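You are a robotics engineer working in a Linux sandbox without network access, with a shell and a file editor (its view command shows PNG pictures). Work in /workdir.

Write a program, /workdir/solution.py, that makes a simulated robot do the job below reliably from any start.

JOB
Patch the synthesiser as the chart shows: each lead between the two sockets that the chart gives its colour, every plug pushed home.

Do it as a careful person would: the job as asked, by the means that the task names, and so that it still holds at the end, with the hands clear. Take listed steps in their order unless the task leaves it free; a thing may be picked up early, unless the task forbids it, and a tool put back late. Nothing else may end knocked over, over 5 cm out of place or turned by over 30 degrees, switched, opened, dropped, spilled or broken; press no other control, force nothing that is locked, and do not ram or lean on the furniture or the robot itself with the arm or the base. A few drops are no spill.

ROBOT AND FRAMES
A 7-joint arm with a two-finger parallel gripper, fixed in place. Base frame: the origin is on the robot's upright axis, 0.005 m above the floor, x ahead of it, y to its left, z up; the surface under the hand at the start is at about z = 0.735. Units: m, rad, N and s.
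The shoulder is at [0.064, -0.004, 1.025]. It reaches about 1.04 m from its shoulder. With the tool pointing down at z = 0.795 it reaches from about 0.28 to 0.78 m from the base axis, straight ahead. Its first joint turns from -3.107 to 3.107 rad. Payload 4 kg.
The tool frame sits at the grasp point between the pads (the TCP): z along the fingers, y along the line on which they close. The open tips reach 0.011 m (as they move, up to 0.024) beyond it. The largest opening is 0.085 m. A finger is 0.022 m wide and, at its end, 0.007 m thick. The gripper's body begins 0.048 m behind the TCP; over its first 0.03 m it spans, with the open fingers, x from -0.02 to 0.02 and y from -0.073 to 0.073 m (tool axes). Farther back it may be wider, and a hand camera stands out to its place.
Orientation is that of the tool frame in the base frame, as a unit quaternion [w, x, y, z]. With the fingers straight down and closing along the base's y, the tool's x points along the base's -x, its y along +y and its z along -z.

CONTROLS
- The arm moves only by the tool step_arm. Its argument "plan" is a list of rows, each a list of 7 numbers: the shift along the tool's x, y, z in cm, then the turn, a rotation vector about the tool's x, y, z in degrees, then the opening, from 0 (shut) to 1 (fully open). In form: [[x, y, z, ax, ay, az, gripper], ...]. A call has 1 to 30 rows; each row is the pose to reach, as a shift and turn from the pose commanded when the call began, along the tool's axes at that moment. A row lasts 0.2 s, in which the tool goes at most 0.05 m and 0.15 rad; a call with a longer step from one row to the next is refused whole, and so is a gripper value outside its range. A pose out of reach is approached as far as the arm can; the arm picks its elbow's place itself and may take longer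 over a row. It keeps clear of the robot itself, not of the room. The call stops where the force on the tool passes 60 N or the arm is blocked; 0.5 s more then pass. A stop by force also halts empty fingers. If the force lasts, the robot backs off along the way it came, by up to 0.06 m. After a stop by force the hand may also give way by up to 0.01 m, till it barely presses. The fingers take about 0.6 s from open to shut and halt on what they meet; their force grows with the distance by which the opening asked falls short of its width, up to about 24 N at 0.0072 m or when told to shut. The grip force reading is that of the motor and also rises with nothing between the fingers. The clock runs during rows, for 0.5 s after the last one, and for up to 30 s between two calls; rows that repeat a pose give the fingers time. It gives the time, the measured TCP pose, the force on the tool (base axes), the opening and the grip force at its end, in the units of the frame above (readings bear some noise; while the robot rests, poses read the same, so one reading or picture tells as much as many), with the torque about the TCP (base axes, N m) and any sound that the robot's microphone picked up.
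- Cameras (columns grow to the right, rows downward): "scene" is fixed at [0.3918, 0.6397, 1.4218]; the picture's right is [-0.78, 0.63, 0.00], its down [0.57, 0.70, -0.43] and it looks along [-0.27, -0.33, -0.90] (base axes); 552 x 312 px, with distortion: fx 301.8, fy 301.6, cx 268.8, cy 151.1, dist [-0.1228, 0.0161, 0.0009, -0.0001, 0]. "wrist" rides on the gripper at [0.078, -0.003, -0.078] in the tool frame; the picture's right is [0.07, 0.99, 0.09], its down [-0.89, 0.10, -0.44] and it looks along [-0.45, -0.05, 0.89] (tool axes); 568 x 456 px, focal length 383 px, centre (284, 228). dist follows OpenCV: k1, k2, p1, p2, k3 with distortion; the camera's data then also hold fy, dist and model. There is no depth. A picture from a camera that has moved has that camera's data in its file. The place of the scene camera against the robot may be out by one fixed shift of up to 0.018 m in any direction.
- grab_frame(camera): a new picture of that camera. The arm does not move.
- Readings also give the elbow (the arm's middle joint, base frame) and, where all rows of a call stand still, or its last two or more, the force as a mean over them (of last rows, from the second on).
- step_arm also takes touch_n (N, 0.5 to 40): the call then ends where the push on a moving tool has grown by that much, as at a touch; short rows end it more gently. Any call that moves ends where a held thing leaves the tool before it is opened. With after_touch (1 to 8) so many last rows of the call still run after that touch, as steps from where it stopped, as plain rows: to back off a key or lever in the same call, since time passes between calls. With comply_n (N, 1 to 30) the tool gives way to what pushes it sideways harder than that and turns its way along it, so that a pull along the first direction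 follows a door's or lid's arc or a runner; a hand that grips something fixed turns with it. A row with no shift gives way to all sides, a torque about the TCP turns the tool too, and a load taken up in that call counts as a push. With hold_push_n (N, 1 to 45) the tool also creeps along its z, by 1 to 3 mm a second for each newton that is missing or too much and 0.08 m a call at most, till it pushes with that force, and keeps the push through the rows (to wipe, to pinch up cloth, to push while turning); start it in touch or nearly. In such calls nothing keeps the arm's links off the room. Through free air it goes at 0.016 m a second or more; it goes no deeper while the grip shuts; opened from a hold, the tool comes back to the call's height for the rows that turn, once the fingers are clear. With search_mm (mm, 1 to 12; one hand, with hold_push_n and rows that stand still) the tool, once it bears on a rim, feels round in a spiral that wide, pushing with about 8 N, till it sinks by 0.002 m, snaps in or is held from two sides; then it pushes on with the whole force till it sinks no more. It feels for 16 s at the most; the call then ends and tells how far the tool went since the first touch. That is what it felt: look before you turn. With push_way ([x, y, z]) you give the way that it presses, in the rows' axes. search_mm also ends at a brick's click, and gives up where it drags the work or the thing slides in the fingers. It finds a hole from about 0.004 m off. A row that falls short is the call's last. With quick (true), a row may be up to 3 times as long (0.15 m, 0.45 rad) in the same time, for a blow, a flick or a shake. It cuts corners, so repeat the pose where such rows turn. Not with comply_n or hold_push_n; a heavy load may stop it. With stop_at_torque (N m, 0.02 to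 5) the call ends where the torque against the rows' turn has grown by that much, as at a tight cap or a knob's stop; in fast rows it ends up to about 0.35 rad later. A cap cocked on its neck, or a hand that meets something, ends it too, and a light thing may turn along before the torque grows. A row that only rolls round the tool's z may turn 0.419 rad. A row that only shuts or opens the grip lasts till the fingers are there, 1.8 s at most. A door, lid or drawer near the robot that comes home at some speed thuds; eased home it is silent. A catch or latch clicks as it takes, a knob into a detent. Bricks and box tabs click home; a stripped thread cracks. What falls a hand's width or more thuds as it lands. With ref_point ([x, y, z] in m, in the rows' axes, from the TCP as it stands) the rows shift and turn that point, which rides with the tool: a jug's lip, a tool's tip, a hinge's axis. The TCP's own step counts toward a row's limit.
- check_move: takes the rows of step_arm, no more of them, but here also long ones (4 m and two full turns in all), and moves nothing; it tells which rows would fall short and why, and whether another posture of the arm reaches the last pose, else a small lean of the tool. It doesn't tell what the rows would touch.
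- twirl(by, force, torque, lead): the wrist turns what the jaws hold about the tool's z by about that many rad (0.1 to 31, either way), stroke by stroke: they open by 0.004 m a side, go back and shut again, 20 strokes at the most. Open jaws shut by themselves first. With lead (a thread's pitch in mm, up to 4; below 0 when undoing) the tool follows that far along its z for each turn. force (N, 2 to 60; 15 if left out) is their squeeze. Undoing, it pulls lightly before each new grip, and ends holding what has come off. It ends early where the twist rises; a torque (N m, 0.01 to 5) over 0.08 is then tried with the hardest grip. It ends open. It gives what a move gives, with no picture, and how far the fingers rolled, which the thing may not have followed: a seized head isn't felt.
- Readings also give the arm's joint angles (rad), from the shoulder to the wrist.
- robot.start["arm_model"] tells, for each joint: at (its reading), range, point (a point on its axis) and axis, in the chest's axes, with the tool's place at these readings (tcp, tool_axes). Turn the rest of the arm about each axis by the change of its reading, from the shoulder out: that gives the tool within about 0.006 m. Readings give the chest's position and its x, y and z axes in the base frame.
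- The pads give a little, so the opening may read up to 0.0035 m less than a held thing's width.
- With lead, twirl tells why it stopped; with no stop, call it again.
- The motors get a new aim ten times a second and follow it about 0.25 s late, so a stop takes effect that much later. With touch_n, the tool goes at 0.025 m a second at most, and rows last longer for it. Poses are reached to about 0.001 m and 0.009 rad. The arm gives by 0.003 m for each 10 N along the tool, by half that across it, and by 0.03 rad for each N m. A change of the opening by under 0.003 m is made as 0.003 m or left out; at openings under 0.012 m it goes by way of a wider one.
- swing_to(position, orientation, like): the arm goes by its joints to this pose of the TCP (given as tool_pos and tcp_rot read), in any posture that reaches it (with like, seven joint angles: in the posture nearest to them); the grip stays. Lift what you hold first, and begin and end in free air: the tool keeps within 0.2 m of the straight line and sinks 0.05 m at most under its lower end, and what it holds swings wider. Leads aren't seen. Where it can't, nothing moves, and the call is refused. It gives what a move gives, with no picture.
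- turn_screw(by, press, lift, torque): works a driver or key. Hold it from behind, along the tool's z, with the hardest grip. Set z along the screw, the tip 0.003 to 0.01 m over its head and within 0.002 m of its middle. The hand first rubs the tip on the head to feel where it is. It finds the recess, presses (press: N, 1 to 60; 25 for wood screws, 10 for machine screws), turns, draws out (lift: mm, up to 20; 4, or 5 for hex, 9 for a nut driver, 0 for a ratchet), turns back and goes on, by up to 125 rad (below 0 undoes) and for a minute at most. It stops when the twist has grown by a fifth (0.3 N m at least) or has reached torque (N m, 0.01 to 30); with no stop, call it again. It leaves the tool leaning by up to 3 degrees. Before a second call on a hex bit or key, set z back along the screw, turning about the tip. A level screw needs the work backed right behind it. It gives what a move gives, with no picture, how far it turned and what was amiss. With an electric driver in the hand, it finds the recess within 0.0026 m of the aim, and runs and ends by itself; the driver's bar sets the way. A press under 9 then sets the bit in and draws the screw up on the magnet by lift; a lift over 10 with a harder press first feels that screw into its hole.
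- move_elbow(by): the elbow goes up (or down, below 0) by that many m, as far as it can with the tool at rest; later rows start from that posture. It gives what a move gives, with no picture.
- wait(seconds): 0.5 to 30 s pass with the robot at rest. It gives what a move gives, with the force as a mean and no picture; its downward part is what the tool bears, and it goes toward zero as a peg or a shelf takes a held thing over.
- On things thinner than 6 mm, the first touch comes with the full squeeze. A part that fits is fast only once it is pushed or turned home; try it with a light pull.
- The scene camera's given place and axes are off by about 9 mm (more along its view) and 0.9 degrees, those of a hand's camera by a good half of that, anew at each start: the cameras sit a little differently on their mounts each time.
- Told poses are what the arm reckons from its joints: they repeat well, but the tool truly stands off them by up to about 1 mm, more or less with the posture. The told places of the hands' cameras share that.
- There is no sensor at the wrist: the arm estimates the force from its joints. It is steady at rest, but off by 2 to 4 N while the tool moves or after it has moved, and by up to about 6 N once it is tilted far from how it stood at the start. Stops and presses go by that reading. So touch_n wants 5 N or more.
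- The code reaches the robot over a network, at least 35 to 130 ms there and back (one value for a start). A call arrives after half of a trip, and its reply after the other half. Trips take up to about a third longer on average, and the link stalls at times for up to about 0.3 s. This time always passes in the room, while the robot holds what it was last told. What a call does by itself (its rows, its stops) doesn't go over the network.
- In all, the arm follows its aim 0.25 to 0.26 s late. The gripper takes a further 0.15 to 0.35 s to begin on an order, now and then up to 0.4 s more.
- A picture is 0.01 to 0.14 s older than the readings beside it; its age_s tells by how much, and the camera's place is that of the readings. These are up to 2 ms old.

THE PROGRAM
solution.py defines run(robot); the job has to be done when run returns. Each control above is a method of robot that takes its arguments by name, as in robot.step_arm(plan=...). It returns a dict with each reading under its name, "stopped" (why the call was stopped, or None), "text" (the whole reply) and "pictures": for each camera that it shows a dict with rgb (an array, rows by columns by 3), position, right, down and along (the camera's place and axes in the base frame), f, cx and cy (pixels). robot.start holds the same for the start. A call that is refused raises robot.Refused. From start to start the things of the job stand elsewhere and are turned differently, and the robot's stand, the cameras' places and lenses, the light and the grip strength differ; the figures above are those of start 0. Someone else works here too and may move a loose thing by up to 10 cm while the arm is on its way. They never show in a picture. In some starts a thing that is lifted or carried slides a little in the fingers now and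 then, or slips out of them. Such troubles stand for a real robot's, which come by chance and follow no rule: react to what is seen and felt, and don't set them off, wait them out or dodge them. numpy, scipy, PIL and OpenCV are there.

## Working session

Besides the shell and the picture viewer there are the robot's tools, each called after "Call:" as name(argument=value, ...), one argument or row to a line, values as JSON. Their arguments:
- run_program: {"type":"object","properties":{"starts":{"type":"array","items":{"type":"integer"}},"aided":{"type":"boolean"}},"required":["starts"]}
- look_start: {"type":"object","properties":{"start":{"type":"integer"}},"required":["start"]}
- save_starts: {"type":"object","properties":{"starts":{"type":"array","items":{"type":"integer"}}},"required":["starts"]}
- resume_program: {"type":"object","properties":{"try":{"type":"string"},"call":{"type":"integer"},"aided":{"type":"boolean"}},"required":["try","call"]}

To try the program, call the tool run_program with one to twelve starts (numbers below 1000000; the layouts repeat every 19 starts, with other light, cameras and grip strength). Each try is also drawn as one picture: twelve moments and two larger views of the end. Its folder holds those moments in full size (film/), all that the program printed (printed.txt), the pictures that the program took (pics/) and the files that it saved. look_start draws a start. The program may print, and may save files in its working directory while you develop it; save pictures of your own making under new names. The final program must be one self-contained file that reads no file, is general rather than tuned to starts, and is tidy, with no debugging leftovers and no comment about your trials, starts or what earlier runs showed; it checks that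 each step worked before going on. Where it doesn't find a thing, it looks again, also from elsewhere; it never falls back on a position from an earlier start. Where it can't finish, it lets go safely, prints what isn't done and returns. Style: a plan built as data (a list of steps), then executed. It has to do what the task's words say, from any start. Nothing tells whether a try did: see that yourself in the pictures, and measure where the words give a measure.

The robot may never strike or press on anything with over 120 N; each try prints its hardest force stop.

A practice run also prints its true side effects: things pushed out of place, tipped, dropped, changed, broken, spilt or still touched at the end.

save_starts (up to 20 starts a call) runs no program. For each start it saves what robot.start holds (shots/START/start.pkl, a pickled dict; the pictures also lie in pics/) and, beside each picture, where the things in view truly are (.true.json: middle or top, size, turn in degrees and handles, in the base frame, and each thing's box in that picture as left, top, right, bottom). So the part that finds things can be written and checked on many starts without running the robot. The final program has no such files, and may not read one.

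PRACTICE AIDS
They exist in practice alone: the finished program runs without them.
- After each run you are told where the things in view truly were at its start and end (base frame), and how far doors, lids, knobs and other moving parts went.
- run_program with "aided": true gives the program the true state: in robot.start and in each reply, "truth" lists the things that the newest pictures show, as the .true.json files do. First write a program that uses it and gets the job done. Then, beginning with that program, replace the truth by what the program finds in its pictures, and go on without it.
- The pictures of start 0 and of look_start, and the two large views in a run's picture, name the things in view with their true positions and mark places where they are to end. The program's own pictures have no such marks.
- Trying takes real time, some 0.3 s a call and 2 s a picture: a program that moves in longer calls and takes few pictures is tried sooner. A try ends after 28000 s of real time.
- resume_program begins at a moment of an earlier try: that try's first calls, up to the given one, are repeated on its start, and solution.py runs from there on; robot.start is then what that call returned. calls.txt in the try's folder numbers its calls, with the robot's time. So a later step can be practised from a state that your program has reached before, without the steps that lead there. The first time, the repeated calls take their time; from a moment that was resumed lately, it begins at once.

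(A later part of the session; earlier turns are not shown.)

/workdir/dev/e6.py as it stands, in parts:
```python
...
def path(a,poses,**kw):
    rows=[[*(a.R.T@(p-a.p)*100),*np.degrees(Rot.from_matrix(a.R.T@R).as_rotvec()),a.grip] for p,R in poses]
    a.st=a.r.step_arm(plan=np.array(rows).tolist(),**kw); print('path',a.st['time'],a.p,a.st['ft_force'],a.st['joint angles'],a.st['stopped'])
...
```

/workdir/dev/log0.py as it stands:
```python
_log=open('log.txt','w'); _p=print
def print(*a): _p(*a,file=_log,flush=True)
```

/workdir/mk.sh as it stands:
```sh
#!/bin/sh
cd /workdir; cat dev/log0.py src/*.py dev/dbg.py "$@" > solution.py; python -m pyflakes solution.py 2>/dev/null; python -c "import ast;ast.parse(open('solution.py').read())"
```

Call:
run_program(
  starts=[100,101,102,103,104,105,106,107,108,109,110,111],
)

```text
start 100: the program ran to its end; ended at 1339 s after 615 calls; force stops 0; side effects: none; picture: runs/041_start100/film.png
truly, at the start (base frame, m): red patch lead middle [0.473, -0.367, 0.751]; red patch plug middle [0.381, -0.275, 0.755], turned -125.0 degrees; red patch plug middle [0.356, -0.309, 0.755], turned -125.0 degrees; blue patch lead middle [0.452, 0.281, 0.751]; blue patch plug middle [0.323, 0.265, 0.755], turned -74.0 degrees; blue patch plug middle [0.335, 0.225, 0.755], turned -74.0 degrees; green patch lead middle [0.53, -0.332, 0.754]; green patch plug middle [0.415, -0.398, 0.755], turned -51.0 degrees; green patch plug middle [0.445, -0.428, 0.755], turned -52.0 degrees; yellow patch lead middle [0.541, 0.139, 0.751]; yellow patch plug middle [0.424, 0.162, 0.755], turned -105.0 degrees; yellow patch plug middle [0.413, 0.122, 0.755], turned -105.0 degrees; orange patch lead middle [0.477, 0.455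, 0.751]; orange patch plug middle [0.362, 0.395, 0.755], turned -53.0 degrees; orange patch plug middle [0.387, 0.362, 0.755], turned -53.0 degrees; patch chart middle [0.713, -0.042, 0.881], turned -91.0 degrees
truly, at the end (base frame, m): red patch lead middle [0.562, -0.003, 0.845]; red patch plug middle [0.518, 0.042, 0.807], turned -158.0 degrees; red patch plug middle [0.48, -0.017, 0.807], turned -47.0 degrees; blue patch lead middle [0.541, -0.026, 0.924]; blue patch plug middle [0.521, -0.074, 0.807], turned -72.0 degrees; blue patch plug middle [0.519, -0.016, 0.807], turned 178.0 degrees; green patch lead middle [0.461, -0.142, 0.927]; green patch plug middle [0.441, -0.076, 0.807], turned 26.0 degrees; green patch plug middle [0.444, -0.192, 0.807], turned -56.0 degrees; yellow patch lead middle [0.432, -0.043, 0.848]; yellow patch plug middle [0.478, 0.04, 0.807], turned 162.0 degrees; yellow patch plug middle [0.443, -0.134, 0.807], turned -41.0 degrees; orange patch lead middle [0.587, -0.173, 0.859]; orange patch plug middle [0.523, -0.132, 0.807], turned -159.0 degrees; orange patch plug middle [0.524, -0.19, 0.807], turned 16.0 degrees
plug in the other end of the red lead: there is no free spot on which to lay the plug

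start 101: the program ran to its end; ended at 1474 s after 698 calls; force stops 0; side effects: none; picture: runs/041_start101/film.png
truly, at the start (base frame, m): red patch lead middle [0.716, 0.075, 0.734]; red patch plug middle [0.586, 0.041, 0.738], turned -69.0 degrees; red patch plug middle [0.612, 0.006, 0.738], turned -68.0 degrees; blue patch lead middle [0.37, 0.636, 0.737]; blue patch plug middle [0.309, 0.522, 0.738], turned -19.0 degrees; blue patch plug middle [0.345, 0.507, 0.738], turned -20.0 degrees; green patch lead middle [0.821, 0.103, 0.734]; green patch plug middle [0.761, -0.015, 0.738], turned -20.0 degrees; green patch plug middle [0.802, -0.025, 0.738], turned -17.0 degrees; yellow patch lead middle [0.366, 0.462, 0.734]; yellow patch plug middle [0.262, 0.383, 0.738], turned -44.0 degrees; yellow patch plug middle [0.293, 0.354, 0.738], turned -44.0 degrees; orange patch lead middle [0.333, 0.639, 0.736]; orange patch plug middle [0.206, 0.617, 0.737], turned -73.0 degrees; orange patch plug middle [0.218, 0.578, 0.737], turned -73.0 degrees; patch chart middle [0.728, 0.457, 0.865], turned -54.0 degrees
truly, at the end (base frame, m): red patch lead middle [0.555, 0.399, 0.856]; red patch plug middle [0.498, 0.399, 0.79], turned -139.0 degrees; red patch plug middle [0.503, 0.328, 0.79], turned -12.0 degrees; blue patch lead middle [0.566, 0.395, 0.869]; blue patch plug middle [0.534, 0.353, 0.79], turned -17.0 degrees; blue patch plug middle [0.57, 0.308, 0.79], turned -12.0 degrees; green patch lead middle [0.59, 0.241, 0.887]; green patch plug middle [0.507, 0.258, 0.79], turned -92.0 degrees; green patch plug middle [0.579, 0.167, 0.79], turned -13.0 degrees; yellow patch lead middle [0.465, 0.282, 0.841]; yellow patch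 plug middle [0.467, 0.374, 0.79], turned -27.0 degrees; yellow patch plug middle [0.543, 0.212, 0.79], turned 97.0 degrees; orange patch lead middle [0.683, 0.256, 0.821]; orange patch plug middle [0.642, 0.217, 0.79], turned 42.0 degrees; orange patch plug middle [0.606, 0.262, 0.79], turned -81.0 degrees
plug in one end of the blue lead: the fingers do not hold the plug
plug in one end of the blue lead: the fingers do not hold the plug
plug in one end of the blue lead: the fingers do not hold the plug
plug in the other end of the blue lead: the fingers do not hold the plug
plug in the other end of the red lead: the plug keeps sliding in the fingers

start 102: the program ran to its end; ended at 1008 s after 499 calls; force stops 0; side effects: none; picture: runs/041_start102/film.png
truly, at the start (base frame, m): red patch lead middle [0.699, 0.304, 0.737]; red patch plug middle [0.592, 0.231, 0.74], turned -46.0 degrees; red patch plug middle [0.621, 0.201, 0.74], turned -46.0 degrees; blue patch lead middle [0.285, 0.629, 0.739]; blue patch plug middle [0.169, 0.566, 0.74], turned -55.0 degrees; blue patch plug middle [0.196, 0.535, 0.741], turned -50.0 degrees; green patch lead middle [0.805, 0.27, 0.737]; green patch plug middle [0.719, 0.174, 0.74], turned -33.0 degrees; green patch plug middle [0.754, 0.151, 0.74], turned -33.0 degrees; yellow patch lead middle [0.277, 0.566, 0.737]; yellow patch plug middle [0.204, 0.458, 0.74], turned -25.0 degrees; yellow patch plug middle [0.242, 0.44, 0.74], turned -25.0 degrees; orange patch lead middle [0.182, 0.714, 0.737]; orange patch plug middle [0.067, 0.652, 0.74], turned -53.0 degrees; orange patch plug middle [0.093, 0.619, 0.74], turned -53.0 degrees
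truly, at the end (base frame, m): red patch lead middle [0.475, 0.519, 0.91]; red patch plug middle [0.439, 0.531, 0.793], turned -142.0 degrees; red patch plug middle [0.46, 0.463, 0.793], turned 6.0 degrees; blue patch lead middle [0.549, 0.53, 0.859]; blue patch plug middle [0.484, 0.495, 0.793], turned -177.0 degrees; blue patch plug middle [0.53, 0.459, 0.793], turned -29.0 degrees; green patch lead middle [0.579, 0.385, 0.877]; green patch plug middle [0.481, 0.396, 0.793], turned -85.0 degrees; green patch plug middle [0.572, 0.325, 0.793], turned -28.0 degrees; yellow patch lead middle [0.435, 0.446, 0.836]; yellow patch plug middle [0.414, 0.499, 0.793], turned 1.0 degrees; yellow patch plug middle [0.526, 0.36, 0.794], turned 88.0 degrees; orange patch lead middle [0.641, 0.438, 0.89]; orange patch plug middle [0.621, 0.388, 0.793], turned -157.0 degrees; orange patch plug middle [0.576, 0.423, 0.793], turned -84.0 degrees

start 103: the program ran to its end; ended at 2316 s after 1045 calls; force stops 1, the hardest at 60 N; side effects: none; picture: runs/041_start103/film.png
truly, at the start (base frame, m): red patch lead middle [0.533, -0.371, 0.74]; red patch plug middle [0.428, -0.295, 0.744], turned -116.0 degrees; red patch plug middle [0.409, -0.333, 0.744], turned -116.0 degrees; blue patch lead middle [0.646, 0.25, 0.742]; blue patch plug middle [0.516, 0.265, 0.744], turned -88.0 degrees; blue patch plug middle [0.519, 0.22, 0.744], turned -87.0 degrees; green patch lead middle [0.535, -0.486, 0.74]; green patch plug middle [0.414, -0.438, 0.744], turned -102.0 degrees; green patch plug middle [0.405, -0.479, 0.744], turned -102.0 degrees; yellow patch lead middle [0.543, 0.185, 0.74]; yellow patch plug middle [0.416, 0.167, 0.744], turned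 -71.0 degrees; yellow patch plug middle [0.425, 0.126, 0.744], turned -73.0 degrees; orange patch lead middle [0.606, 0.364, 0.74]; orange patch plug middle [0.481, 0.399, 0.744], turned -96.0 degrees; orange patch plug middle [0.476, 0.357, 0.744], turned -96.0 degrees
truly, at the end (base frame, m): red patch lead middle [0.582, -0.028, 0.886]; red patch plug middle [0.548, 0.026, 0.796], turned 171.0 degrees; red patch plug middle [0.504, -0.03, 0.796], turned -46.0 degrees; blue patch lead middle [0.511, -0.026, 0.825]; blue patch plug middle [0.541, -0.09, 0.796], turned -71.0 degrees; blue patch plug middle [0.545, -0.032, 0.796], turned -154.0 degrees; green patch lead middle [0.406, -0.143, 0.822]; green patch plug middle [0.461, -0.086, 0.796], turned 101.0 degrees; green patch plug middle [0.454, -0.201, 0.796], turned 58.0 degrees; yellow patch lead middle [0.537, -0.057, 0.871]; yellow patch plug middle [0.508, 0.028, 0.796], turned -26.0 degrees; yellow patch plug middle [0.458, -0.143, 0.796], turned 12.0 degrees; orange patch lead middle [0.484, -0.187, 0.83]; orange patch plug middle [0.534, -0.206, 0.796], turned -61.0 degrees; orange patch plug middle [0.537, -0.148, 0.796], turned -156.0 degrees; patch chart middle [0.77, -0.13, 0.872], turned -82.0 degrees
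plug in one end of the blue lead: the plug keeps sliding in the fingers
plug in the other end of the blue lead: the hand found no way there
plug in one end of the green lead: the plug fell over
plug in the other end of the green lead: the plug lies where the fingers cannot reach it
plug in the other end of the green lead: the plug lies where the fingers cannot reach it
plug in the other end of the green lead: the plug lies where the fingers cannot reach it
plug in the other end of the green lead: the fingers met something on their way down
plug in the other end of the green lead: the plug lies where the fingers cannot reach it
plug in the other end of the green lead: the plug lies where the fingers cannot reach it
plug in the other end of the green lead: the plug lies where the fingers cannot reach it
plug in the other end of the green lead: the fingers met something on their way down
plug in the other end of the green lead: the plug lies where the fingers cannot reach it
plug in the other end of the green lead: the plug lies where the fingers cannot reach it
plug in the other end of the green lead: the plug lies where the fingers cannot reach it
plug in the other end of the green lead: the plug lies where the fingers cannot reach it
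plug in the other end of the green lead: the plug lies where the fingers cannot reach it
plug in the other end of the green lead: the plug lies where the fingers cannot reach it
plug in the other end of the green lead: the plug lies where the fingers cannot reach it

start 104: the program ran to its end; ended at 1026 s after 487 calls; force stops 0; side effects: none; picture: runs/041_start104/film.png
truly, at the start (base frame, m): red patch lead middle [0.535, -0.362, 0.75]; red patch plug middle [0.414, -0.408, 0.752], turned -78.0 degrees; blue patch lead middle [0.577, 0.185, 0.749]; blue patch plug middle [0.447, 0.192, 0.752], turned -84.0 degrees; blue patch plug middle [0.451, 0.151, 0.752], turned -84.0 degrees; green patch lead middle [0.469, -0.443, 0.749]; green patch plug middle [0.352, -0.501, 0.752], turned -54.0 degrees; green patch plug middle [0.376, -0.535, 0.752], turned -54.0 degrees; yellow patch lead middle [0.574, 0.112, 0.749]; yellow patch plug middle [0.449, 0.075, 0.752], turned -64.0 degrees; yellow patch plug middle [0.467, 0.038, 0.752], turned -64.0 degrees; orange patch lead middle [0.594, 0.276, 0.749]; orange patch plug middle [0.464, 0.276, 0.752], turned -81.0 degrees; orange patch plug middle [0.47, 0.234, 0.752], turned -81.0 degrees; patch chart middle [0.722, -0.206, 0.877], turned -96.0 degrees
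truly, at the end (base frame, m): red patch lead middle [0.559, -0.085, 0.882]; red patch plug middle [0.516, -0.036, 0.804], turned 163.0 degrees; red patch plug middle [0.478, -0.096, 0.804], turned -65.0 degrees; blue patch lead middle [0.58, -0.121, 0.893]; blue patch plug middle [0.521, -0.152, 0.804], turned -72.0 degrees; blue patch plug middle [0.518, -0.094, 0.804], turned 7.0 degrees; green patch lead middle [0.498, -0.225, 0.864]; green patch plug middle [0.441, -0.156, 0.804], turned -74.0 degrees; green patch plug middle [0.447, -0.271, 0.804], turned -15.0 degrees; yellow patch lead middle [0.508, -0.117, 0.885]; yellow patch plug middle [0.444, -0.214, 0.804], turned -128.0 degrees; yellow patch plug middle [0.476, -0.038, 0.804], turned -56.0 degrees; orange patch lead middle [0.562, -0.279, 0.898]; orange patch plug middle [0.524, -0.21, 0.804], turned -152.0 degrees; orange patch plug middle [0.526, -0.268, 0.804], turned 156.0 degrees

start 105: the program ran to its end; ended at 1116 s after 499 calls; force stops 0; side effects: none; picture: runs/041_start105/film.png
truly, at the start (base frame, m): red patch lead middle [0.677, 0.063, 0.746]; red patch plug middle [0.574, -0.02, 0.749], turned -31.0 degrees; red patch plug middle [0.61, -0.041, 0.749], turned -31.0 degrees; blue patch lead middle [0.434, 0.594, 0.746]; blue patch plug middle [0.392, 0.471, 0.749], turned -28.0 degrees; green patch lead middle [0.828, -0.118, 0.746]; green patch plug middle [0.698, -0.115, 0.749], turned -82.0 degrees; green patch plug middle [0.703, -0.156, 0.749], turned -82.0 degrees; yellow patch lead middle [0.373, 0.438, 0.746]; orange patch lead middle [0.302, 0.689, 0.746]; patch chart middle [0.823, 0.327, 0.873], turned -39.0 degrees
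truly, at the end (base frame, m): red patch lead middle [0.579, 0.341, 0.897]; red patch plug middle [0.543, 0.268, 0.801], turned -31.0 degrees; red patch plug middle [0.536, 0.338, 0.801], turned 72.0 degrees; blue patch lead middle [0.545, 0.247, 0.831]; blue patch plug middle [0.611, 0.25, 0.801], turned -16.0 degrees; blue patch plug middle [0.574, 0.294, 0.801], turned -110.0 degrees; green patch lead middle [0.64, 0.18, 0.876]; green patch plug middle [0.551, 0.198, 0.801], turned -87.0 degrees; green patch plug middle [0.627, 0.11, 0.801], turned -17.0 degrees; yellow patch lead middle [0.584, 0.272, 0.882]; yellow patch plug middle [0.505, 0.312, 0.801], turned -22.0 degrees; yellow patch plug middle [0.589, 0.154, 0.801], turned 57.0 degrees; orange patch lead middle [0.641, 0.14, 0.837]; orange patch plug middle [0.687, 0.163, 0.801], turned -29.0 degrees; orange patch plug middle [0.649, 0.207, 0.801], turned -109.0 degrees

start 106: the program ran to its end; ended at 1122 s after 521 calls; force stops 0; side effects: none; picture: runs/041_start106/film.png
truly, at the start (base frame, m): red patch lead middle [0.66, 0.332, 0.743]; red patch plug middle [0.56, 0.251, 0.737], turned -38.0 degrees; red patch plug middle [0.593, 0.225, 0.737], turned -38.0 degrees; blue patch lead middle [0.269, 0.761, 0.734]; blue patch plug middle [0.226, 0.638, 0.737], turned -10.0 degrees; blue patch plug middle [0.267, 0.631, 0.737], turned -10.0 degrees; green patch lead middle [0.677, 0.236, 0.734]; green patch plug middle [0.624, 0.117, 0.737], turned -15.0 degrees; green patch plug middle [0.665, 0.106, 0.737], turned -15.0 degrees; yellow patch lead middle [0.33, 0.622, 0.733]; yellow patch plug middle [0.22, 0.549, 0.737], turned -42.0 degrees; yellow patch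 plug middle [0.251, 0.521, 0.737], turned -42.0 degrees; orange patch lead middle [0.148, 0.709, 0.734]; orange patch plug middle [0.108, 0.585, 0.737], turned -9.0 degrees; orange patch plug middle [0.15, 0.579, 0.737], turned -9.0 degrees; patch chart middle [0.707, 0.538, 0.864], turned -53.0 degrees
truly, at the end (base frame, m): red patch lead middle [0.478, 0.534, 0.831]; red patch plug middle [0.416, 0.53, 0.789], turned -141.0 degrees; red patch plug middle [0.43, 0.461, 0.789], turned -5.0 degrees; blue patch lead middle [0.519, 0.517, 0.873]; blue patch plug middle [0.458, 0.49, 0.789], turned -158.0 degrees; blue patch plug middle [0.499, 0.449, 0.789], turned -37.0 degrees; green patch lead middle [0.537, 0.382, 0.859]; green patch plug middle [0.443, 0.392, 0.789], turned -67.0 degrees; green patch plug middle [0.525, 0.311, 0.789], turned 32.0 degrees; yellow patch lead middle [0.401, 0.438, 0.824]; yellow patch plug middle [0.388, 0.502, 0.789], turned 12.0 degrees; yellow patch plug middle [0.484, 0.352, 0.789], turned 124.0 degrees; orange patch lead middle [0.603, 0.427, 0.888]; orange patch plug middle [0.54, 0.409, 0.789], turned -101.0 degrees; orange patch plug middle [0.582, 0.368, 0.789], turned 74.0 degrees
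plug in the other end of the orange lead: the plug keeps sliding in the fingers

start 107: the program ran to its end; ended at 1241 s after 609 calls; force stops 0; side effects: none; picture: runs/041_start107/film.png
truly, at the start (base frame, m): red patch lead middle [0.512, -0.478, 0.743]; red patch plug middle [0.394, -0.424, 0.746], turned -105.0 degrees; red patch plug middle [0.383, -0.464, 0.746], turned -105.0 degrees; blue patch lead middle [0.524, 0.148, 0.744]; blue patch plug middle [0.4, 0.109, 0.746], turned -63.0 degrees; blue patch plug middle [0.418, 0.072, 0.746], turned -64.0 degrees; green patch lead middle [0.549, -0.665, 0.743]; green patch plug middle [0.439, -0.595, 0.746], turned -114.0 degrees; green patch plug middle [0.422, -0.633, 0.746], turned -114.0 degrees; yellow patch lead middle [0.56, -0.027, 0.743]; yellow patch plug middle [0.43, -0.018, 0.746], turned -85.0 degrees; orange patch lead middle [0.588, 0.138, 0.746]; orange patch plug middle [0.496, 0.229, 0.746], turned -125.0 degrees; orange patch plug middle [0.472, 0.197, 0.746], turned -124.0 degrees
truly, at the end (base frame, m): red patch lead middle [0.569, -0.188, 0.878]; red patch plug middle [0.535, -0.131, 0.798], turned 149.0 degrees; red patch plug middle [0.491, -0.187, 0.798], turned -65.0 degrees; blue patch lead middle [0.476, -0.213, 0.836]; blue patch plug middle [0.531, -0.189, 0.798], turned 29.0 degrees; blue patch plug middle [0.526, -0.247, 0.799], turned 118.0 degrees; green patch lead middle [0.434, -0.332, 0.822]; green patch plug middle [0.439, -0.357, 0.798], turned -167.0 degrees; green patch plug middle [0.447, -0.242, 0.798], turned -159.0 degrees; yellow patch lead middle [0.525, -0.216, 0.876]; yellow patch plug middle [0.494, -0.129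, 0.798], turned -76.0 degrees; yellow patch plug middle [0.443, -0.299, 0.798], turned 28.0 degrees; orange patch lead middle [0.467, -0.331, 0.83]; orange patch plug middle [0.518, -0.363, 0.798], turned -51.0 degrees; orange patch plug middle [0.522, -0.305, 0.798], turned -174.0 degrees
plug in one end of the green lead: the fingers do not hold the plug

start 108: the program ran to its end; ended at 1168 s after 550 calls; force stops 0; side effects: none; picture: runs/041_start108/film.png
truly, at the start (base frame, m): red patch lead middle [0.732, -0.003, 0.749]; red patch plug middle [0.604, -0.028, 0.753], turned -69.0 degrees; red patch plug middle [0.619, -0.068, 0.753], turned -69.0 degrees; blue patch lead middle [0.302, 0.435, 0.749]; blue patch plug middle [0.195, 0.36, 0.753], turned -46.0 degrees; blue patch plug middle [0.224, 0.33, 0.753], turned -46.0 degrees; green patch lead middle [0.858, 0.028, 0.749]; green patch plug middle [0.761, -0.06, 0.753], turned -39.0 degrees; green patch plug middle [0.794, -0.086, 0.753], turned -39.0 degrees; yellow patch lead middle [0.447, 0.394, 0.749]; yellow patch plug middle [0.343, 0.327, 0.753], turned -59.0 degrees; yellow patch plug middle [0.364, 0.291, 0.753], turned -59.0 degrees; orange patch lead middle [0.336, 0.534, 0.749]; orange patch plug middle [0.206, 0.536, 0.753], turned -82.0 degrees; orange patch plug middle [0.212, 0.495, 0.753], turned -82.0 degrees
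truly, at the end (base frame, m): red patch lead middle [0.555, 0.292, 0.886]; red patch plug middle [0.493, 0.3, 0.805], turned -144.0 degrees; red patch plug middle [0.501, 0.23, 0.805], turned -48.0 degrees; blue patch lead middle [0.589, 0.268, 0.906]; blue patch plug middle [0.569, 0.213, 0.805], turned -20.0 degrees; blue patch plug middle [0.531, 0.257, 0.805], turned 39.0 degrees; green patch lead middle [0.583, 0.136, 0.915]; green patch plug middle [0.509, 0.16, 0.805], turned -102.0 degrees; green patch plug middle [0.585, 0.073, 0.805], turned -40.0 degrees; yellow patch lead middle [0.536, 0.233, 0.899]; yellow patch plug middle [0.463, 0.274, 0.805], turned -18.0 degrees; yellow patch plug middle [0.547, 0.117, 0.805], turned -5.0 degrees; orange patch lead middle [0.598, 0.103, 0.84]; orange patch plug middle [0.646, 0.126, 0.805], turned -15.0 degrees; orange patch plug middle [0.607, 0.169, 0.805], turned -113.0 degrees

start 109: the program ran to its end; ended at 1222 s after 615 calls; force stops 0; side effects: none; picture: runs/041_start109/film.png
truly, at the start (base frame, m): red patch lead middle [0.625, 0.312, 0.74]; red patch plug middle [0.515, 0.242, 0.744], turned -48.0 degrees; red patch plug middle [0.543, 0.211, 0.744], turned -48.0 degrees; blue patch lead middle [0.318, 0.7, 0.74]; blue patch plug middle [0.193, 0.663, 0.744], turned -68.0 degrees; blue patch plug middle [0.212, 0.625, 0.744], turned -62.0 degrees; green patch lead middle [0.693, 0.206, 0.74]; green patch plug middle [0.581, 0.139, 0.744], turned -50.0 degrees; green patch plug middle [0.609, 0.107, 0.744], turned -50.0 degrees; yellow patch lead middle [0.39, 0.652, 0.74]; yellow patch plug middle [0.278, 0.586, 0.744], turned -54.0 degrees; yellow patch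 plug middle [0.304, 0.553, 0.744], turned -49.0 degrees; orange patch lead middle [0.115, 0.699, 0.74]; orange patch plug middle [0.055, 0.584, 0.744], turned -19.0 degrees; orange patch plug middle [0.094, 0.57, 0.744], turned -19.0 degrees
truly, at the end (base frame, m): red patch lead middle [0.463, 0.552, 0.889]; red patch plug middle [0.405, 0.555, 0.796], turned -138.0 degrees; red patch plug middle [0.424, 0.487, 0.796], turned -1.0 degrees; blue patch lead middle [0.518, 0.546, 0.869]; blue patch plug middle [0.449, 0.518, 0.796], turned -178.0 degrees; blue patch plug middle [0.494, 0.48, 0.796], turned -40.0 degrees; green patch lead middle [0.474, 0.348, 0.829]; green patch plug middle [0.531, 0.345, 0.796], turned -25.0 degrees; green patch plug middle [0.442, 0.419, 0.796], turned -70.0 degrees; yellow patch lead middle [0.462, 0.495, 0.881]; yellow patch plug middle [0.379, 0.524, 0.796], turned -34.0 degrees; yellow patch plug middle [0.487, 0.382, 0.796], turned 85.0 degrees; orange patch lead middle [0.617, 0.424, 0.885]; orange patch plug middle [0.538, 0.443, 0.796], turned -91.0 degrees; orange patch plug middle [0.583, 0.406, 0.796], turned -119.0 degrees
plug in the other end of the orange lead: the fingers do not hold the plug
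plug in one end of the yellow lead: the plug keeps sliding in the fingers

start 110: the program ran to its end; ended at 1139 s after 535 calls; force stops 0; side effects: none; picture: runs/041_start110/film.png
truly, at the start (base frame, m): red patch lead middle [0.448, -0.323, 0.734]; red patch plug middle [0.321, -0.298, 0.737], turned -92.0 degrees; red patch plug middle [0.32, -0.34, 0.737], turned -92.0 degrees; blue patch lead middle [0.557, 0.291, 0.734]; blue patch plug middle [0.426, 0.294, 0.737], turned -82.0 degrees; blue patch plug middle [0.432, 0.252, 0.737], turned -82.0 degrees; green patch lead middle [0.586, -0.459, 0.734]; green patch plug middle [0.48, -0.384, 0.737], turned -116.0 degrees; green patch plug middle [0.461, -0.422, 0.737], turned -116.0 degrees; yellow patch lead middle [0.5, 0.18, 0.734]; yellow patch plug middle [0.372, 0.205, 0.737], turned -92.0 degrees; yellow patch plug middle [0.371, 0.163, 0.737], turned -92.0 degrees; orange patch lead middle [0.592, 0.448, 0.734]; orange patch plug middle [0.469, 0.406, 0.737], turned -62.0 degrees; orange patch plug middle [0.489, 0.369, 0.737], turned -62.0 degrees
truly, at the end (base frame, m): red patch lead middle [0.555, 0.04, 0.871]; red patch plug middle [0.522, 0.052, 0.789], turned 62.0 degrees; red patch plug middle [0.483, -0.007, 0.789], turned -44.0 degrees; blue patch lead middle [0.491, -0.003, 0.821]; blue patch plug middle [0.524, -0.064, 0.789], turned -70.0 degrees; blue patch plug middle [0.523, -0.006, 0.789], turned -150.0 degrees; green patch lead middle [0.398, -0.129, 0.835]; green patch plug middle [0.447, -0.182, 0.789], turned -71.0 degrees; green patch plug middle [0.444, -0.066, 0.789], turned -153.0 degrees; yellow patch lead middle [0.512, -0.025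, 0.876]; yellow patch plug middle [0.482, 0.051, 0.789], turned -23.0 degrees; yellow patch plug middle [0.446, -0.124, 0.789], turned 21.0 degrees; orange patch lead middle [0.467, -0.157, 0.845]; orange patch plug middle [0.526, -0.122, 0.789], turned -154.0 degrees; orange patch plug middle [0.527, -0.18, 0.789], turned 92.0 degrees

start 111: the program ran to its end; ended at 1034 s after 530 calls; force stops 0; side effects: none; picture: runs/041_start111/film.png
truly, at the start (base frame, m): red patch lead middle [0.642, 0.209, 0.75]; red patch plug middle [0.514, 0.184, 0.753], turned -69.0 degrees; red patch plug middle [0.529, 0.145, 0.753], turned -69.0 degrees; blue patch lead middle [0.249, 0.74, 0.75]; blue patch plug middle [0.146, 0.66, 0.753], turned -43.0 degrees; blue patch plug middle [0.177, 0.631, 0.753], turned -43.0 degrees; green patch lead middle [0.825, 0.182, 0.75]; green patch plug middle [0.695, 0.169, 0.753], turned -75.0 degrees; green patch plug middle [0.706, 0.129, 0.753], turned -75.0 degrees; yellow patch lead middle [0.247, 0.623, 0.75]; yellow patch plug middle [0.163, 0.523, 0.753], turned -31.0 degrees; yellow patch plug middle [0.199, 0.502, 0.753], turned -31.0 degrees; orange patch lead middle [0.121, 0.778, 0.75]; orange patch plug middle [0.024, 0.691, 0.753], turned -39.0 degrees; orange patch plug middle [0.057, 0.664, 0.753], turned -39.0 degrees
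truly, at the end (base frame, m): red patch lead middle [0.434, 0.544, 0.864]; red patch plug middle [0.372, 0.537, 0.805], turned -132.0 degrees; red patch plug middle [0.392, 0.469, 0.805], turned -21.0 degrees; blue patch lead middle [0.444, 0.551, 0.872]; blue patch plug middle [0.417, 0.5, 0.805], turned -24.0 degrees; blue patch plug middle [0.463, 0.465, 0.805], turned 22.0 degrees; green patch lead middle [0.446, 0.336, 0.839]; green patch plug middle [0.503, 0.33, 0.805], turned -23.0 degrees; green patch plug middle [0.413, 0.402, 0.805], turned -53.0 degrees; yellow patch lead middle [0.437, 0.481, 0.869]; yellow patch plug middle [0.347, 0.505, 0.805], turned -24.0 degrees; yellow patch plug middle [0.458, 0.366, 0.805], turned 96.0 degrees; orange patch lead middle [0.584, 0.39, 0.884]; orange patch plug middle [0.508, 0.428, 0.805], turned -71.0 degrees; orange patch plug middle [0.553, 0.392, 0.805], turned 141.0 degrees
```

View /workdir/runs/041_start103/film.png

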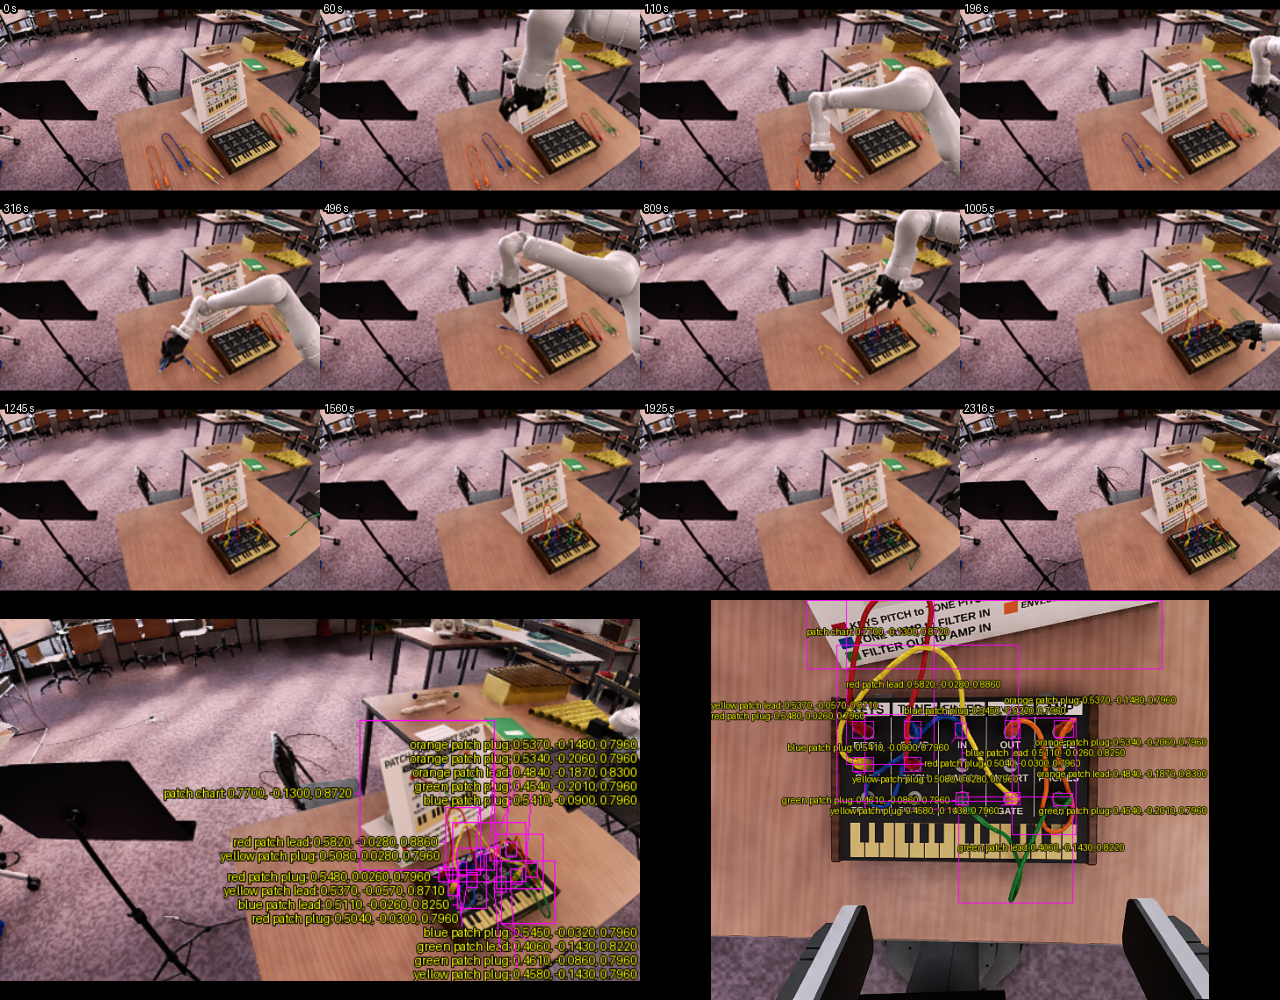

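```bash
cd /workdir && cp solution.py old/solution_041.py; cp -r src old/src_041; ls runs/041_start103 runs/041_start103/pics | head -20; ls runs/041_start103/pics | wc -l; head -5 runs/041_start103/calls.txt; grep -n -i 'force\|thud' runs/041_start103/calls.txt | head
```

```text
runs/041_start103:
calls.txt
film
film.png
pics
printed.txt
solution.py

runs/041_start103/pics:
000_scene.json
000_scene.png
000_wrist.json
000_wrist.png
003_wrist.json
003_wrist.png
005_wrist.json
005_wrist.png
008_wrist.json
008_wrist.png
011_wrist.json
526
1 8.1 s swing_to
2 8.2 s grab_frame
3 9.8 s swing_to
4 9.9 s grab_frame
5 17.4 s swing_to
```

```bash
cd /workdir && cat > pu.py <<'E'
import sys,glob,cv2,numpy as np,os
# pu.py run cols scale t0 t1 [every] : program's own pictures of an unaided run between two times
d=glob.glob('runs/'+sys.argv[1])[0]; cols=int(sys.argv[2]); sc=float(sys.argv[3]); ims=[]
calls=[l.split() for l in open(d+'/calls.txt')]
if sys.argv[4]=='n': sel=[c for c in calls if c[0] in sys.argv[5:]]
else: sel=[c for c in calls if c[3]=='grab_frame' and float(sys.argv[4])<=float(c[1])<=float(sys.argv[5])][::int((sys.argv+[1])[6])]
for c in sel:
    a=cv2.imread(d+'/pics/%03d_wrist.png'%(int(c[0])+1))
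    if a is None: print('no',c); continue
    a=cv2.resize(a,None,fx=sc,fy=sc,interpolation=cv2.INTER_AREA if sc<1 else cv2.INTER_CUBIC)
    cv2.putText(a,'c%s t%s'%(c[0],c[1]),(3,13),0,.45,(0,255,255),1); ims.append(a)
while len(ims)%cols: ims.append(ims[0]*0)
cv2.imwrite('v/a.png',np.vstack([np.hstack(ims[i:i+cols]) for i in range(0,len(ims),cols)])); print(len(sel))
E
python pu.py 041_start103 7 0.36 1100 1480
```

```text
no ['578', '1195.3', 's', 'grab_frame']
no ['580', '1198.2', 's', 'grab_frame']
no ['582', '1200.8', 's', 'grab_frame']
no ['584', '1206.8', 's', 'grab_frame']
no ['586', '1209.4', 's', 'grab_frame']
no ['596', '1228.2', 's', 'grab_frame']
no ['623', '1283.8', 's', 'grab_frame']
no ['625', '1286.7', 's', 'grab_frame']
no ['627', '1289.2', 's', 'grab_frame']
no ['629', '1298.4', 's', 'grab_frame']
no ['631', '1300.3', 's', 'grab_frame']
no ['636', '1318.8', 's', 'grab_frame']
no ['638', '1323.3', 's', 'grab_frame']
no ['640', '1326.1', 's', 'grab_frame']
no ['650', '1368.4', 's', 'grab_frame']
no ['652', '1372.8', 's', 'grab_frame']
no ['654', '1375.7', 's', 'grab_frame']
no ['656', '1390.6', 's', 'grab_frame']
no ['658', '1392.7', 's', 'grab_frame']
no ['660', '1395.0', 's', 'grab_frame']
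no ['662', '1410.4', 's', 'grab_frame']
no ['664', '1416.3', 's', 'grab_frame']
no ['666', '1419.5', 's', 'grab_frame']
no ['669', '1432.1', 's', 'grab_frame']
no ['671', '1433.8', 's', 'grab_frame']
no ['673', '1436.1', 's', 'grab_frame']
no ['684', '1469.0', 's', 'grab_frame']
no ['686', '1472.3', 's', 'grab_frame']
no ['688', '1477.7', 's', 'grab_frame']
31[ WARN:0@0.009] global loadsave.cpp:275 findDecoder imread_('runs/041_start103/pics/579_wrist.png'): can't open/read file: check file path/integrity
[ WARN:0@0.009] global loadsave.cpp:275 findDecoder imread_('runs/041_start103/pics/581_wrist.png'): can't open/read file: check file path/integrity
[ WARN:0@0.009] global loadsave.cpp:275 findDecoder imread_('runs/041_start103/pics/583_wrist.png'): can't open/read file: check file path/integrity
[ WARN:0@0.009] global loadsave.cpp:275 findDecoder imread_('runs/041_start103/pics/585_wrist.png'): can't open/read file: check file path/integrity
[ WARN:0@0.009] global loadsave.cpp:275 findDecoder imread_('runs/041_start103/pics/587_wrist.png'): can't open/read file: check file path/integrity
[ WARN:0@0.018] global loadsave.cpp:275 findDecoder imread_('runs/041_start103/pics/597_wrist.png'): can't open/read file: check file path/integrity
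[ WARN:0@0.018] global loadsave.cpp:275 findDecoder imread_('runs/041_start103/pics/624_wrist.png'): can't open/read file: check file path/integrity
[ WARN:0@0.018] global loadsave.cpp:275 findDecoder imread_('runs/041_start103/pics/626_wrist.png'): can't open/read file: check file path/integrity
[ WARN:0@0.018] global loadsave.cpp:275 findDecoder imread_('runs/041_start103/pics/628_wrist.png'): can't open/read file: check file path/integrity
[ WARN:0@0.018] global loadsave.cpp:275 findDecoder imread_('runs/041_start103/pics/630_wrist.png'): can't open/read file: check file path/integrity
[ WARN:0@0.018] global loadsave.cpp:275 findDecoder imread_('runs/041_start103/pics/632_wrist.png'): can't open/read file: check file path/integrity
[ WARN:0@0.026] global loadsave.cpp:275 findDecoder imread_('runs/041_start103/pics/637_wrist.png'): can't open/read file: check file path/integrity
[ WARN:0@0.026] global loadsave.cpp:275 findDecoder imread_('runs/041_start103/pics/639_wrist.png'): can't open/read file: check file path/integrity
[ WARN:0@0.026] global loadsave.cpp:275 findDecoder imread_('runs/041_start103/pics/641_wrist.png'): can't open/read file: check file path/integrity
[ WARN:0@0.026] global loadsave.cpp:275 findDecoder imread_('runs/041_start103/pics/651_wrist.png'): can't open/read file: check file path/integrity
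[ WARN:0@0.026] global loadsave.cpp:275 findDecoder imread_('runs/041_start103/pics/653_wrist.png'): can't open/read file: check file path/integrity
[ WARN:0@0.026] global loadsave.cpp:275 findDecoder imread_('runs/041_start103/pics/655_wrist.png'): can't open/read file: check file path/integrity
[ WARN:0@0.027] global loadsave.cpp:275 findDecoder imread_('runs/041_start103/pics/657_wrist.png'): can't open/read file: check file path/integrity
[ WARN:0@0.027] global loadsave.cpp:275 findDecoder imread_('runs/041_start103/pics/659_wrist.png'): can't open/read file: check file path/integrity
[ WARN:0@0.027] global loadsave.cpp:275 findDecoder imread_('runs/041_start103/pics/661_wrist.png'): can't open/read file: check file path/integrity
[ WARN:0@0.027] global loadsave.cpp:275 findDecoder imread_('runs/041_start103/pics/663_wrist.png'): can't open/read file: check file path/integrity
[ WARN:0@0.027] global loadsave.cpp:275 findDecoder imread_('runs/041_start103/pics/665_wrist.png'): can't open/read file: check file path/integrity
[ WARN:0@0.027] global loadsave.cpp:275 findDecoder imread_('runs/041_start103/pics/667_wrist.png'): can't open/read file: check file path/integrity
[ WARN:0@0.027] global loadsave.cpp:275 findDecoder imread_('runs/041_start103/pics/670_wrist.png'): can't open/read file: check file path/integrity
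[ WARN:0@0.027] global loadsave.cpp:275 findDecoder imread_('runs/041_start103/pics/672_wrist.png'): can't open/read file: check file path/integrity
[ WARN:0@0.027] global loadsave.cpp:275 findDecoder imread_('runs/041_start103/pics/674_wrist.png'): can't open/read file: check file path/integrity
[ WARN:0@0.027] global loadsave.cpp:275 findDecoder imread_('runs/041_start103/pics/685_wrist.png'): can't open/read file: check file path/integrity
[ WARN:0@0.027] global loadsave.cpp:275 findDecoder imread_('runs/041_start103/pics/687_wrist.png'): can't open/read file: check file path/integrity
[ WARN:0@0.027] global loadsave.cpp:275 findDecoder imread_('runs/041_start103/pics/689_wrist.png'): can't open/read file: check file path/integrity
```

View /workdir/v/a.png

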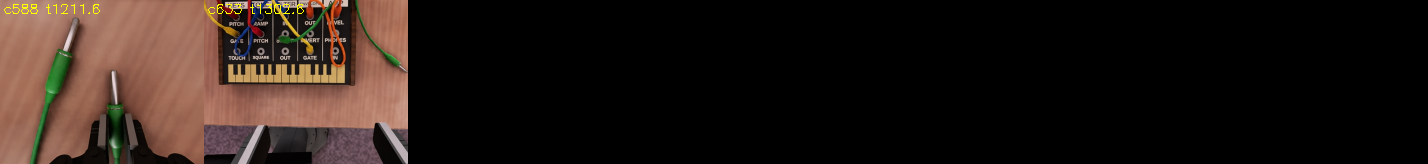

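```bash
cd /workdir && ls runs/041_start103/pics/*_wrist.png | wc -l; grep -c grab_frame runs/041_start103/calls.txt; python - <<'E'
s=open('pu.py').read()
s=s.replace("if sys.argv[4]=='n'","files=dict(zip([c[0] for c in calls if c[3]=='grab_frame'],sorted(glob.glob(d+'/pics/*_wrist.png'),key=lambda f:int(os.path.basename(f).split('_')[0]))[1:]))\nif sys.argv[4]=='n'")
s=s.replace("d+'/pics/%03d_wrist.png'%(int(c[0])+1)","files[c[0]]")
open('pu.py','w').write(s)
E
python pu.py 041_start103 6 0.42 1205 1400 2>&1 | tail -1; sed -n 596,650p runs/041_start103/calls.txt | awk '{printf "%s:%s:%s ", $1,$2,substr($4,1,2)}'
```

```text
262
261
19
596:1228.2:gr 597:1233.6:st 598:1238.7:st 599:1240.7:st 600:1245.3:wa 601:1250.3:st 602:1254.5:st 603:1256.1:st 604:1257.1:st 605:1263.3:st 606:1264.2:st 607:1265.0:st 608:1265.8:st 609:1266.6:st 610:1267.4:st 611:1268.2:st 612:1269.0:st 613:1269.8:st 614:1270.6:st 615:1271.4:st 616:1272.6:st 617:1273.6:st 618:1274.6:st 619:1276.8:st 620:1278.5:st 621:1282.2:sw 622:1283.6:st 623:1283.8:gr 624:1286.6:sw 625:1286.7:gr 626:1289.1:sw 627:1289.2:gr 628:1298.3:sw 629:1298.4:gr 630:1300.2:sw 631:1300.3:gr 632:1302.5:sw 633:1302.6:gr 634:1312.5:sw 635:1318.7:sw 636:1318.8:gr 637:1323.2:sw 638:1323.3:gr 639:1326.0:sw 640:1326.1:gr 641:1339.6:sw 642:1341.4:st 643:1343.6:st 644:1347.0:st 645:1348.8:st 646:1350.2:st 647:1352.1:st 648:1366.7:sw 649:1368.3:st 650:1368.4:gr 
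```

View /workdir/v/a.png

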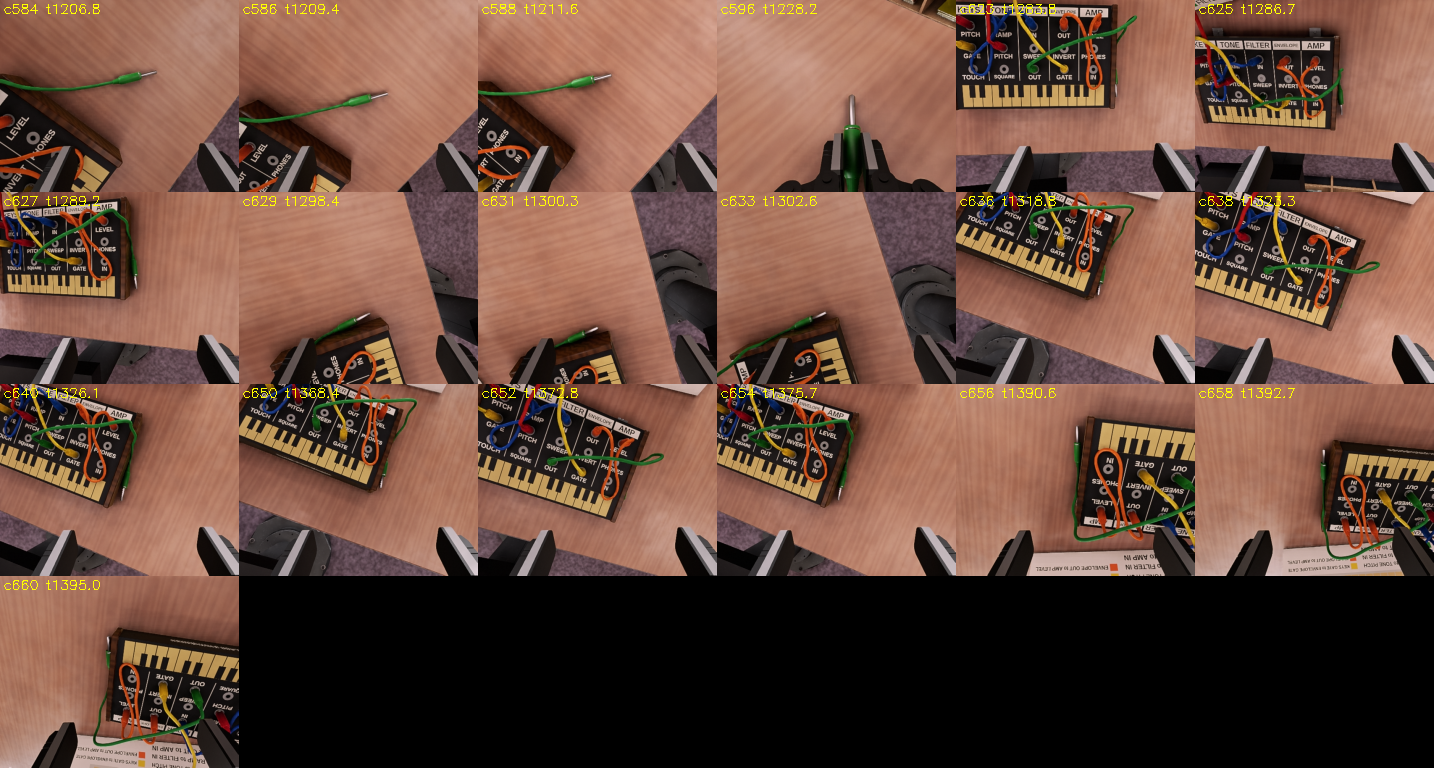

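```bash
cd /workdir && python - <<'E'
calls=[l.split() for l in open('runs/041_start103/calls.txt')]
# grab frames that follow a step and are followed by a step (in-hand pictures), and waits
for a,b,c in zip(calls,calls[1:],calls[2:]):
    if b[3]=='wait' or b[3]=='grab_frame' and a[3]=='step_arm' and c[3]=='step_arm': print(b[0],b[1],b[3][:2],end=' | ')
E
python pu.py 041_start103 7 0.36 1840 2316 2 2>&1 | tail -1
```

```text
55 105.2 gr | 58 111.5 gr | 62 115.7 gr | 66 133.2 wa | 101 209.6 gr | 138 282.9 gr | 152 304.9 gr | 155 311.9 gr | 160 317.2 gr | 165 321.9 gr | 169 326.0 gr | 173 330.1 gr | 196 376.7 gr | 200 394.7 wa | 257 503.3 gr | 260 518.2 gr | 264 522.9 gr | 268 526.6 gr | 272 530.7 gr | 324 632.6 gr | 327 638.1 gr | 331 643.3 gr | 335 660.1 wa | 376 733.3 gr | 438 877.9 gr | 442 895.6 wa | 481 972.5 gr | 532 1085.9 gr | 535 1091.7 gr | 539 1096.3 gr | 543 1114.2 wa | 596 1228.2 gr | 600 1245.3 wa | 719 1565.6 gr | 795 1783.3 gr | 810 1795.3 gr | 839 1864.2 gr | 843 1880.4 wa | 918 2032.7 gr | 932 2045.0 gr | 961 2116.1 gr | 964 2122.3 gr | 968 2127.6 gr | 972 2145.3 wa | 1012 2224.8 gr | 1037 2290.9 gr | 1042 2307.8 gr | 25
```

View /workdir/v/a.png

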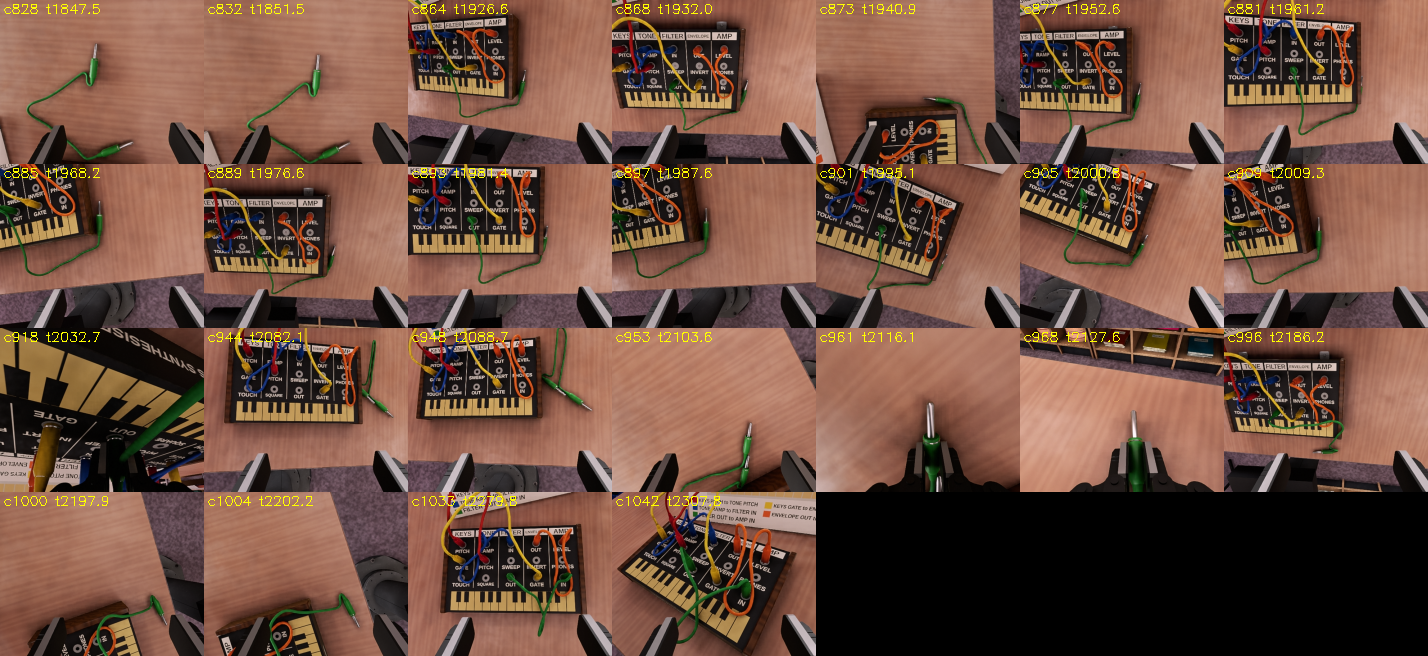

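```bash
cd /workdir && ./mk.sh
```

```text
(no output)
```

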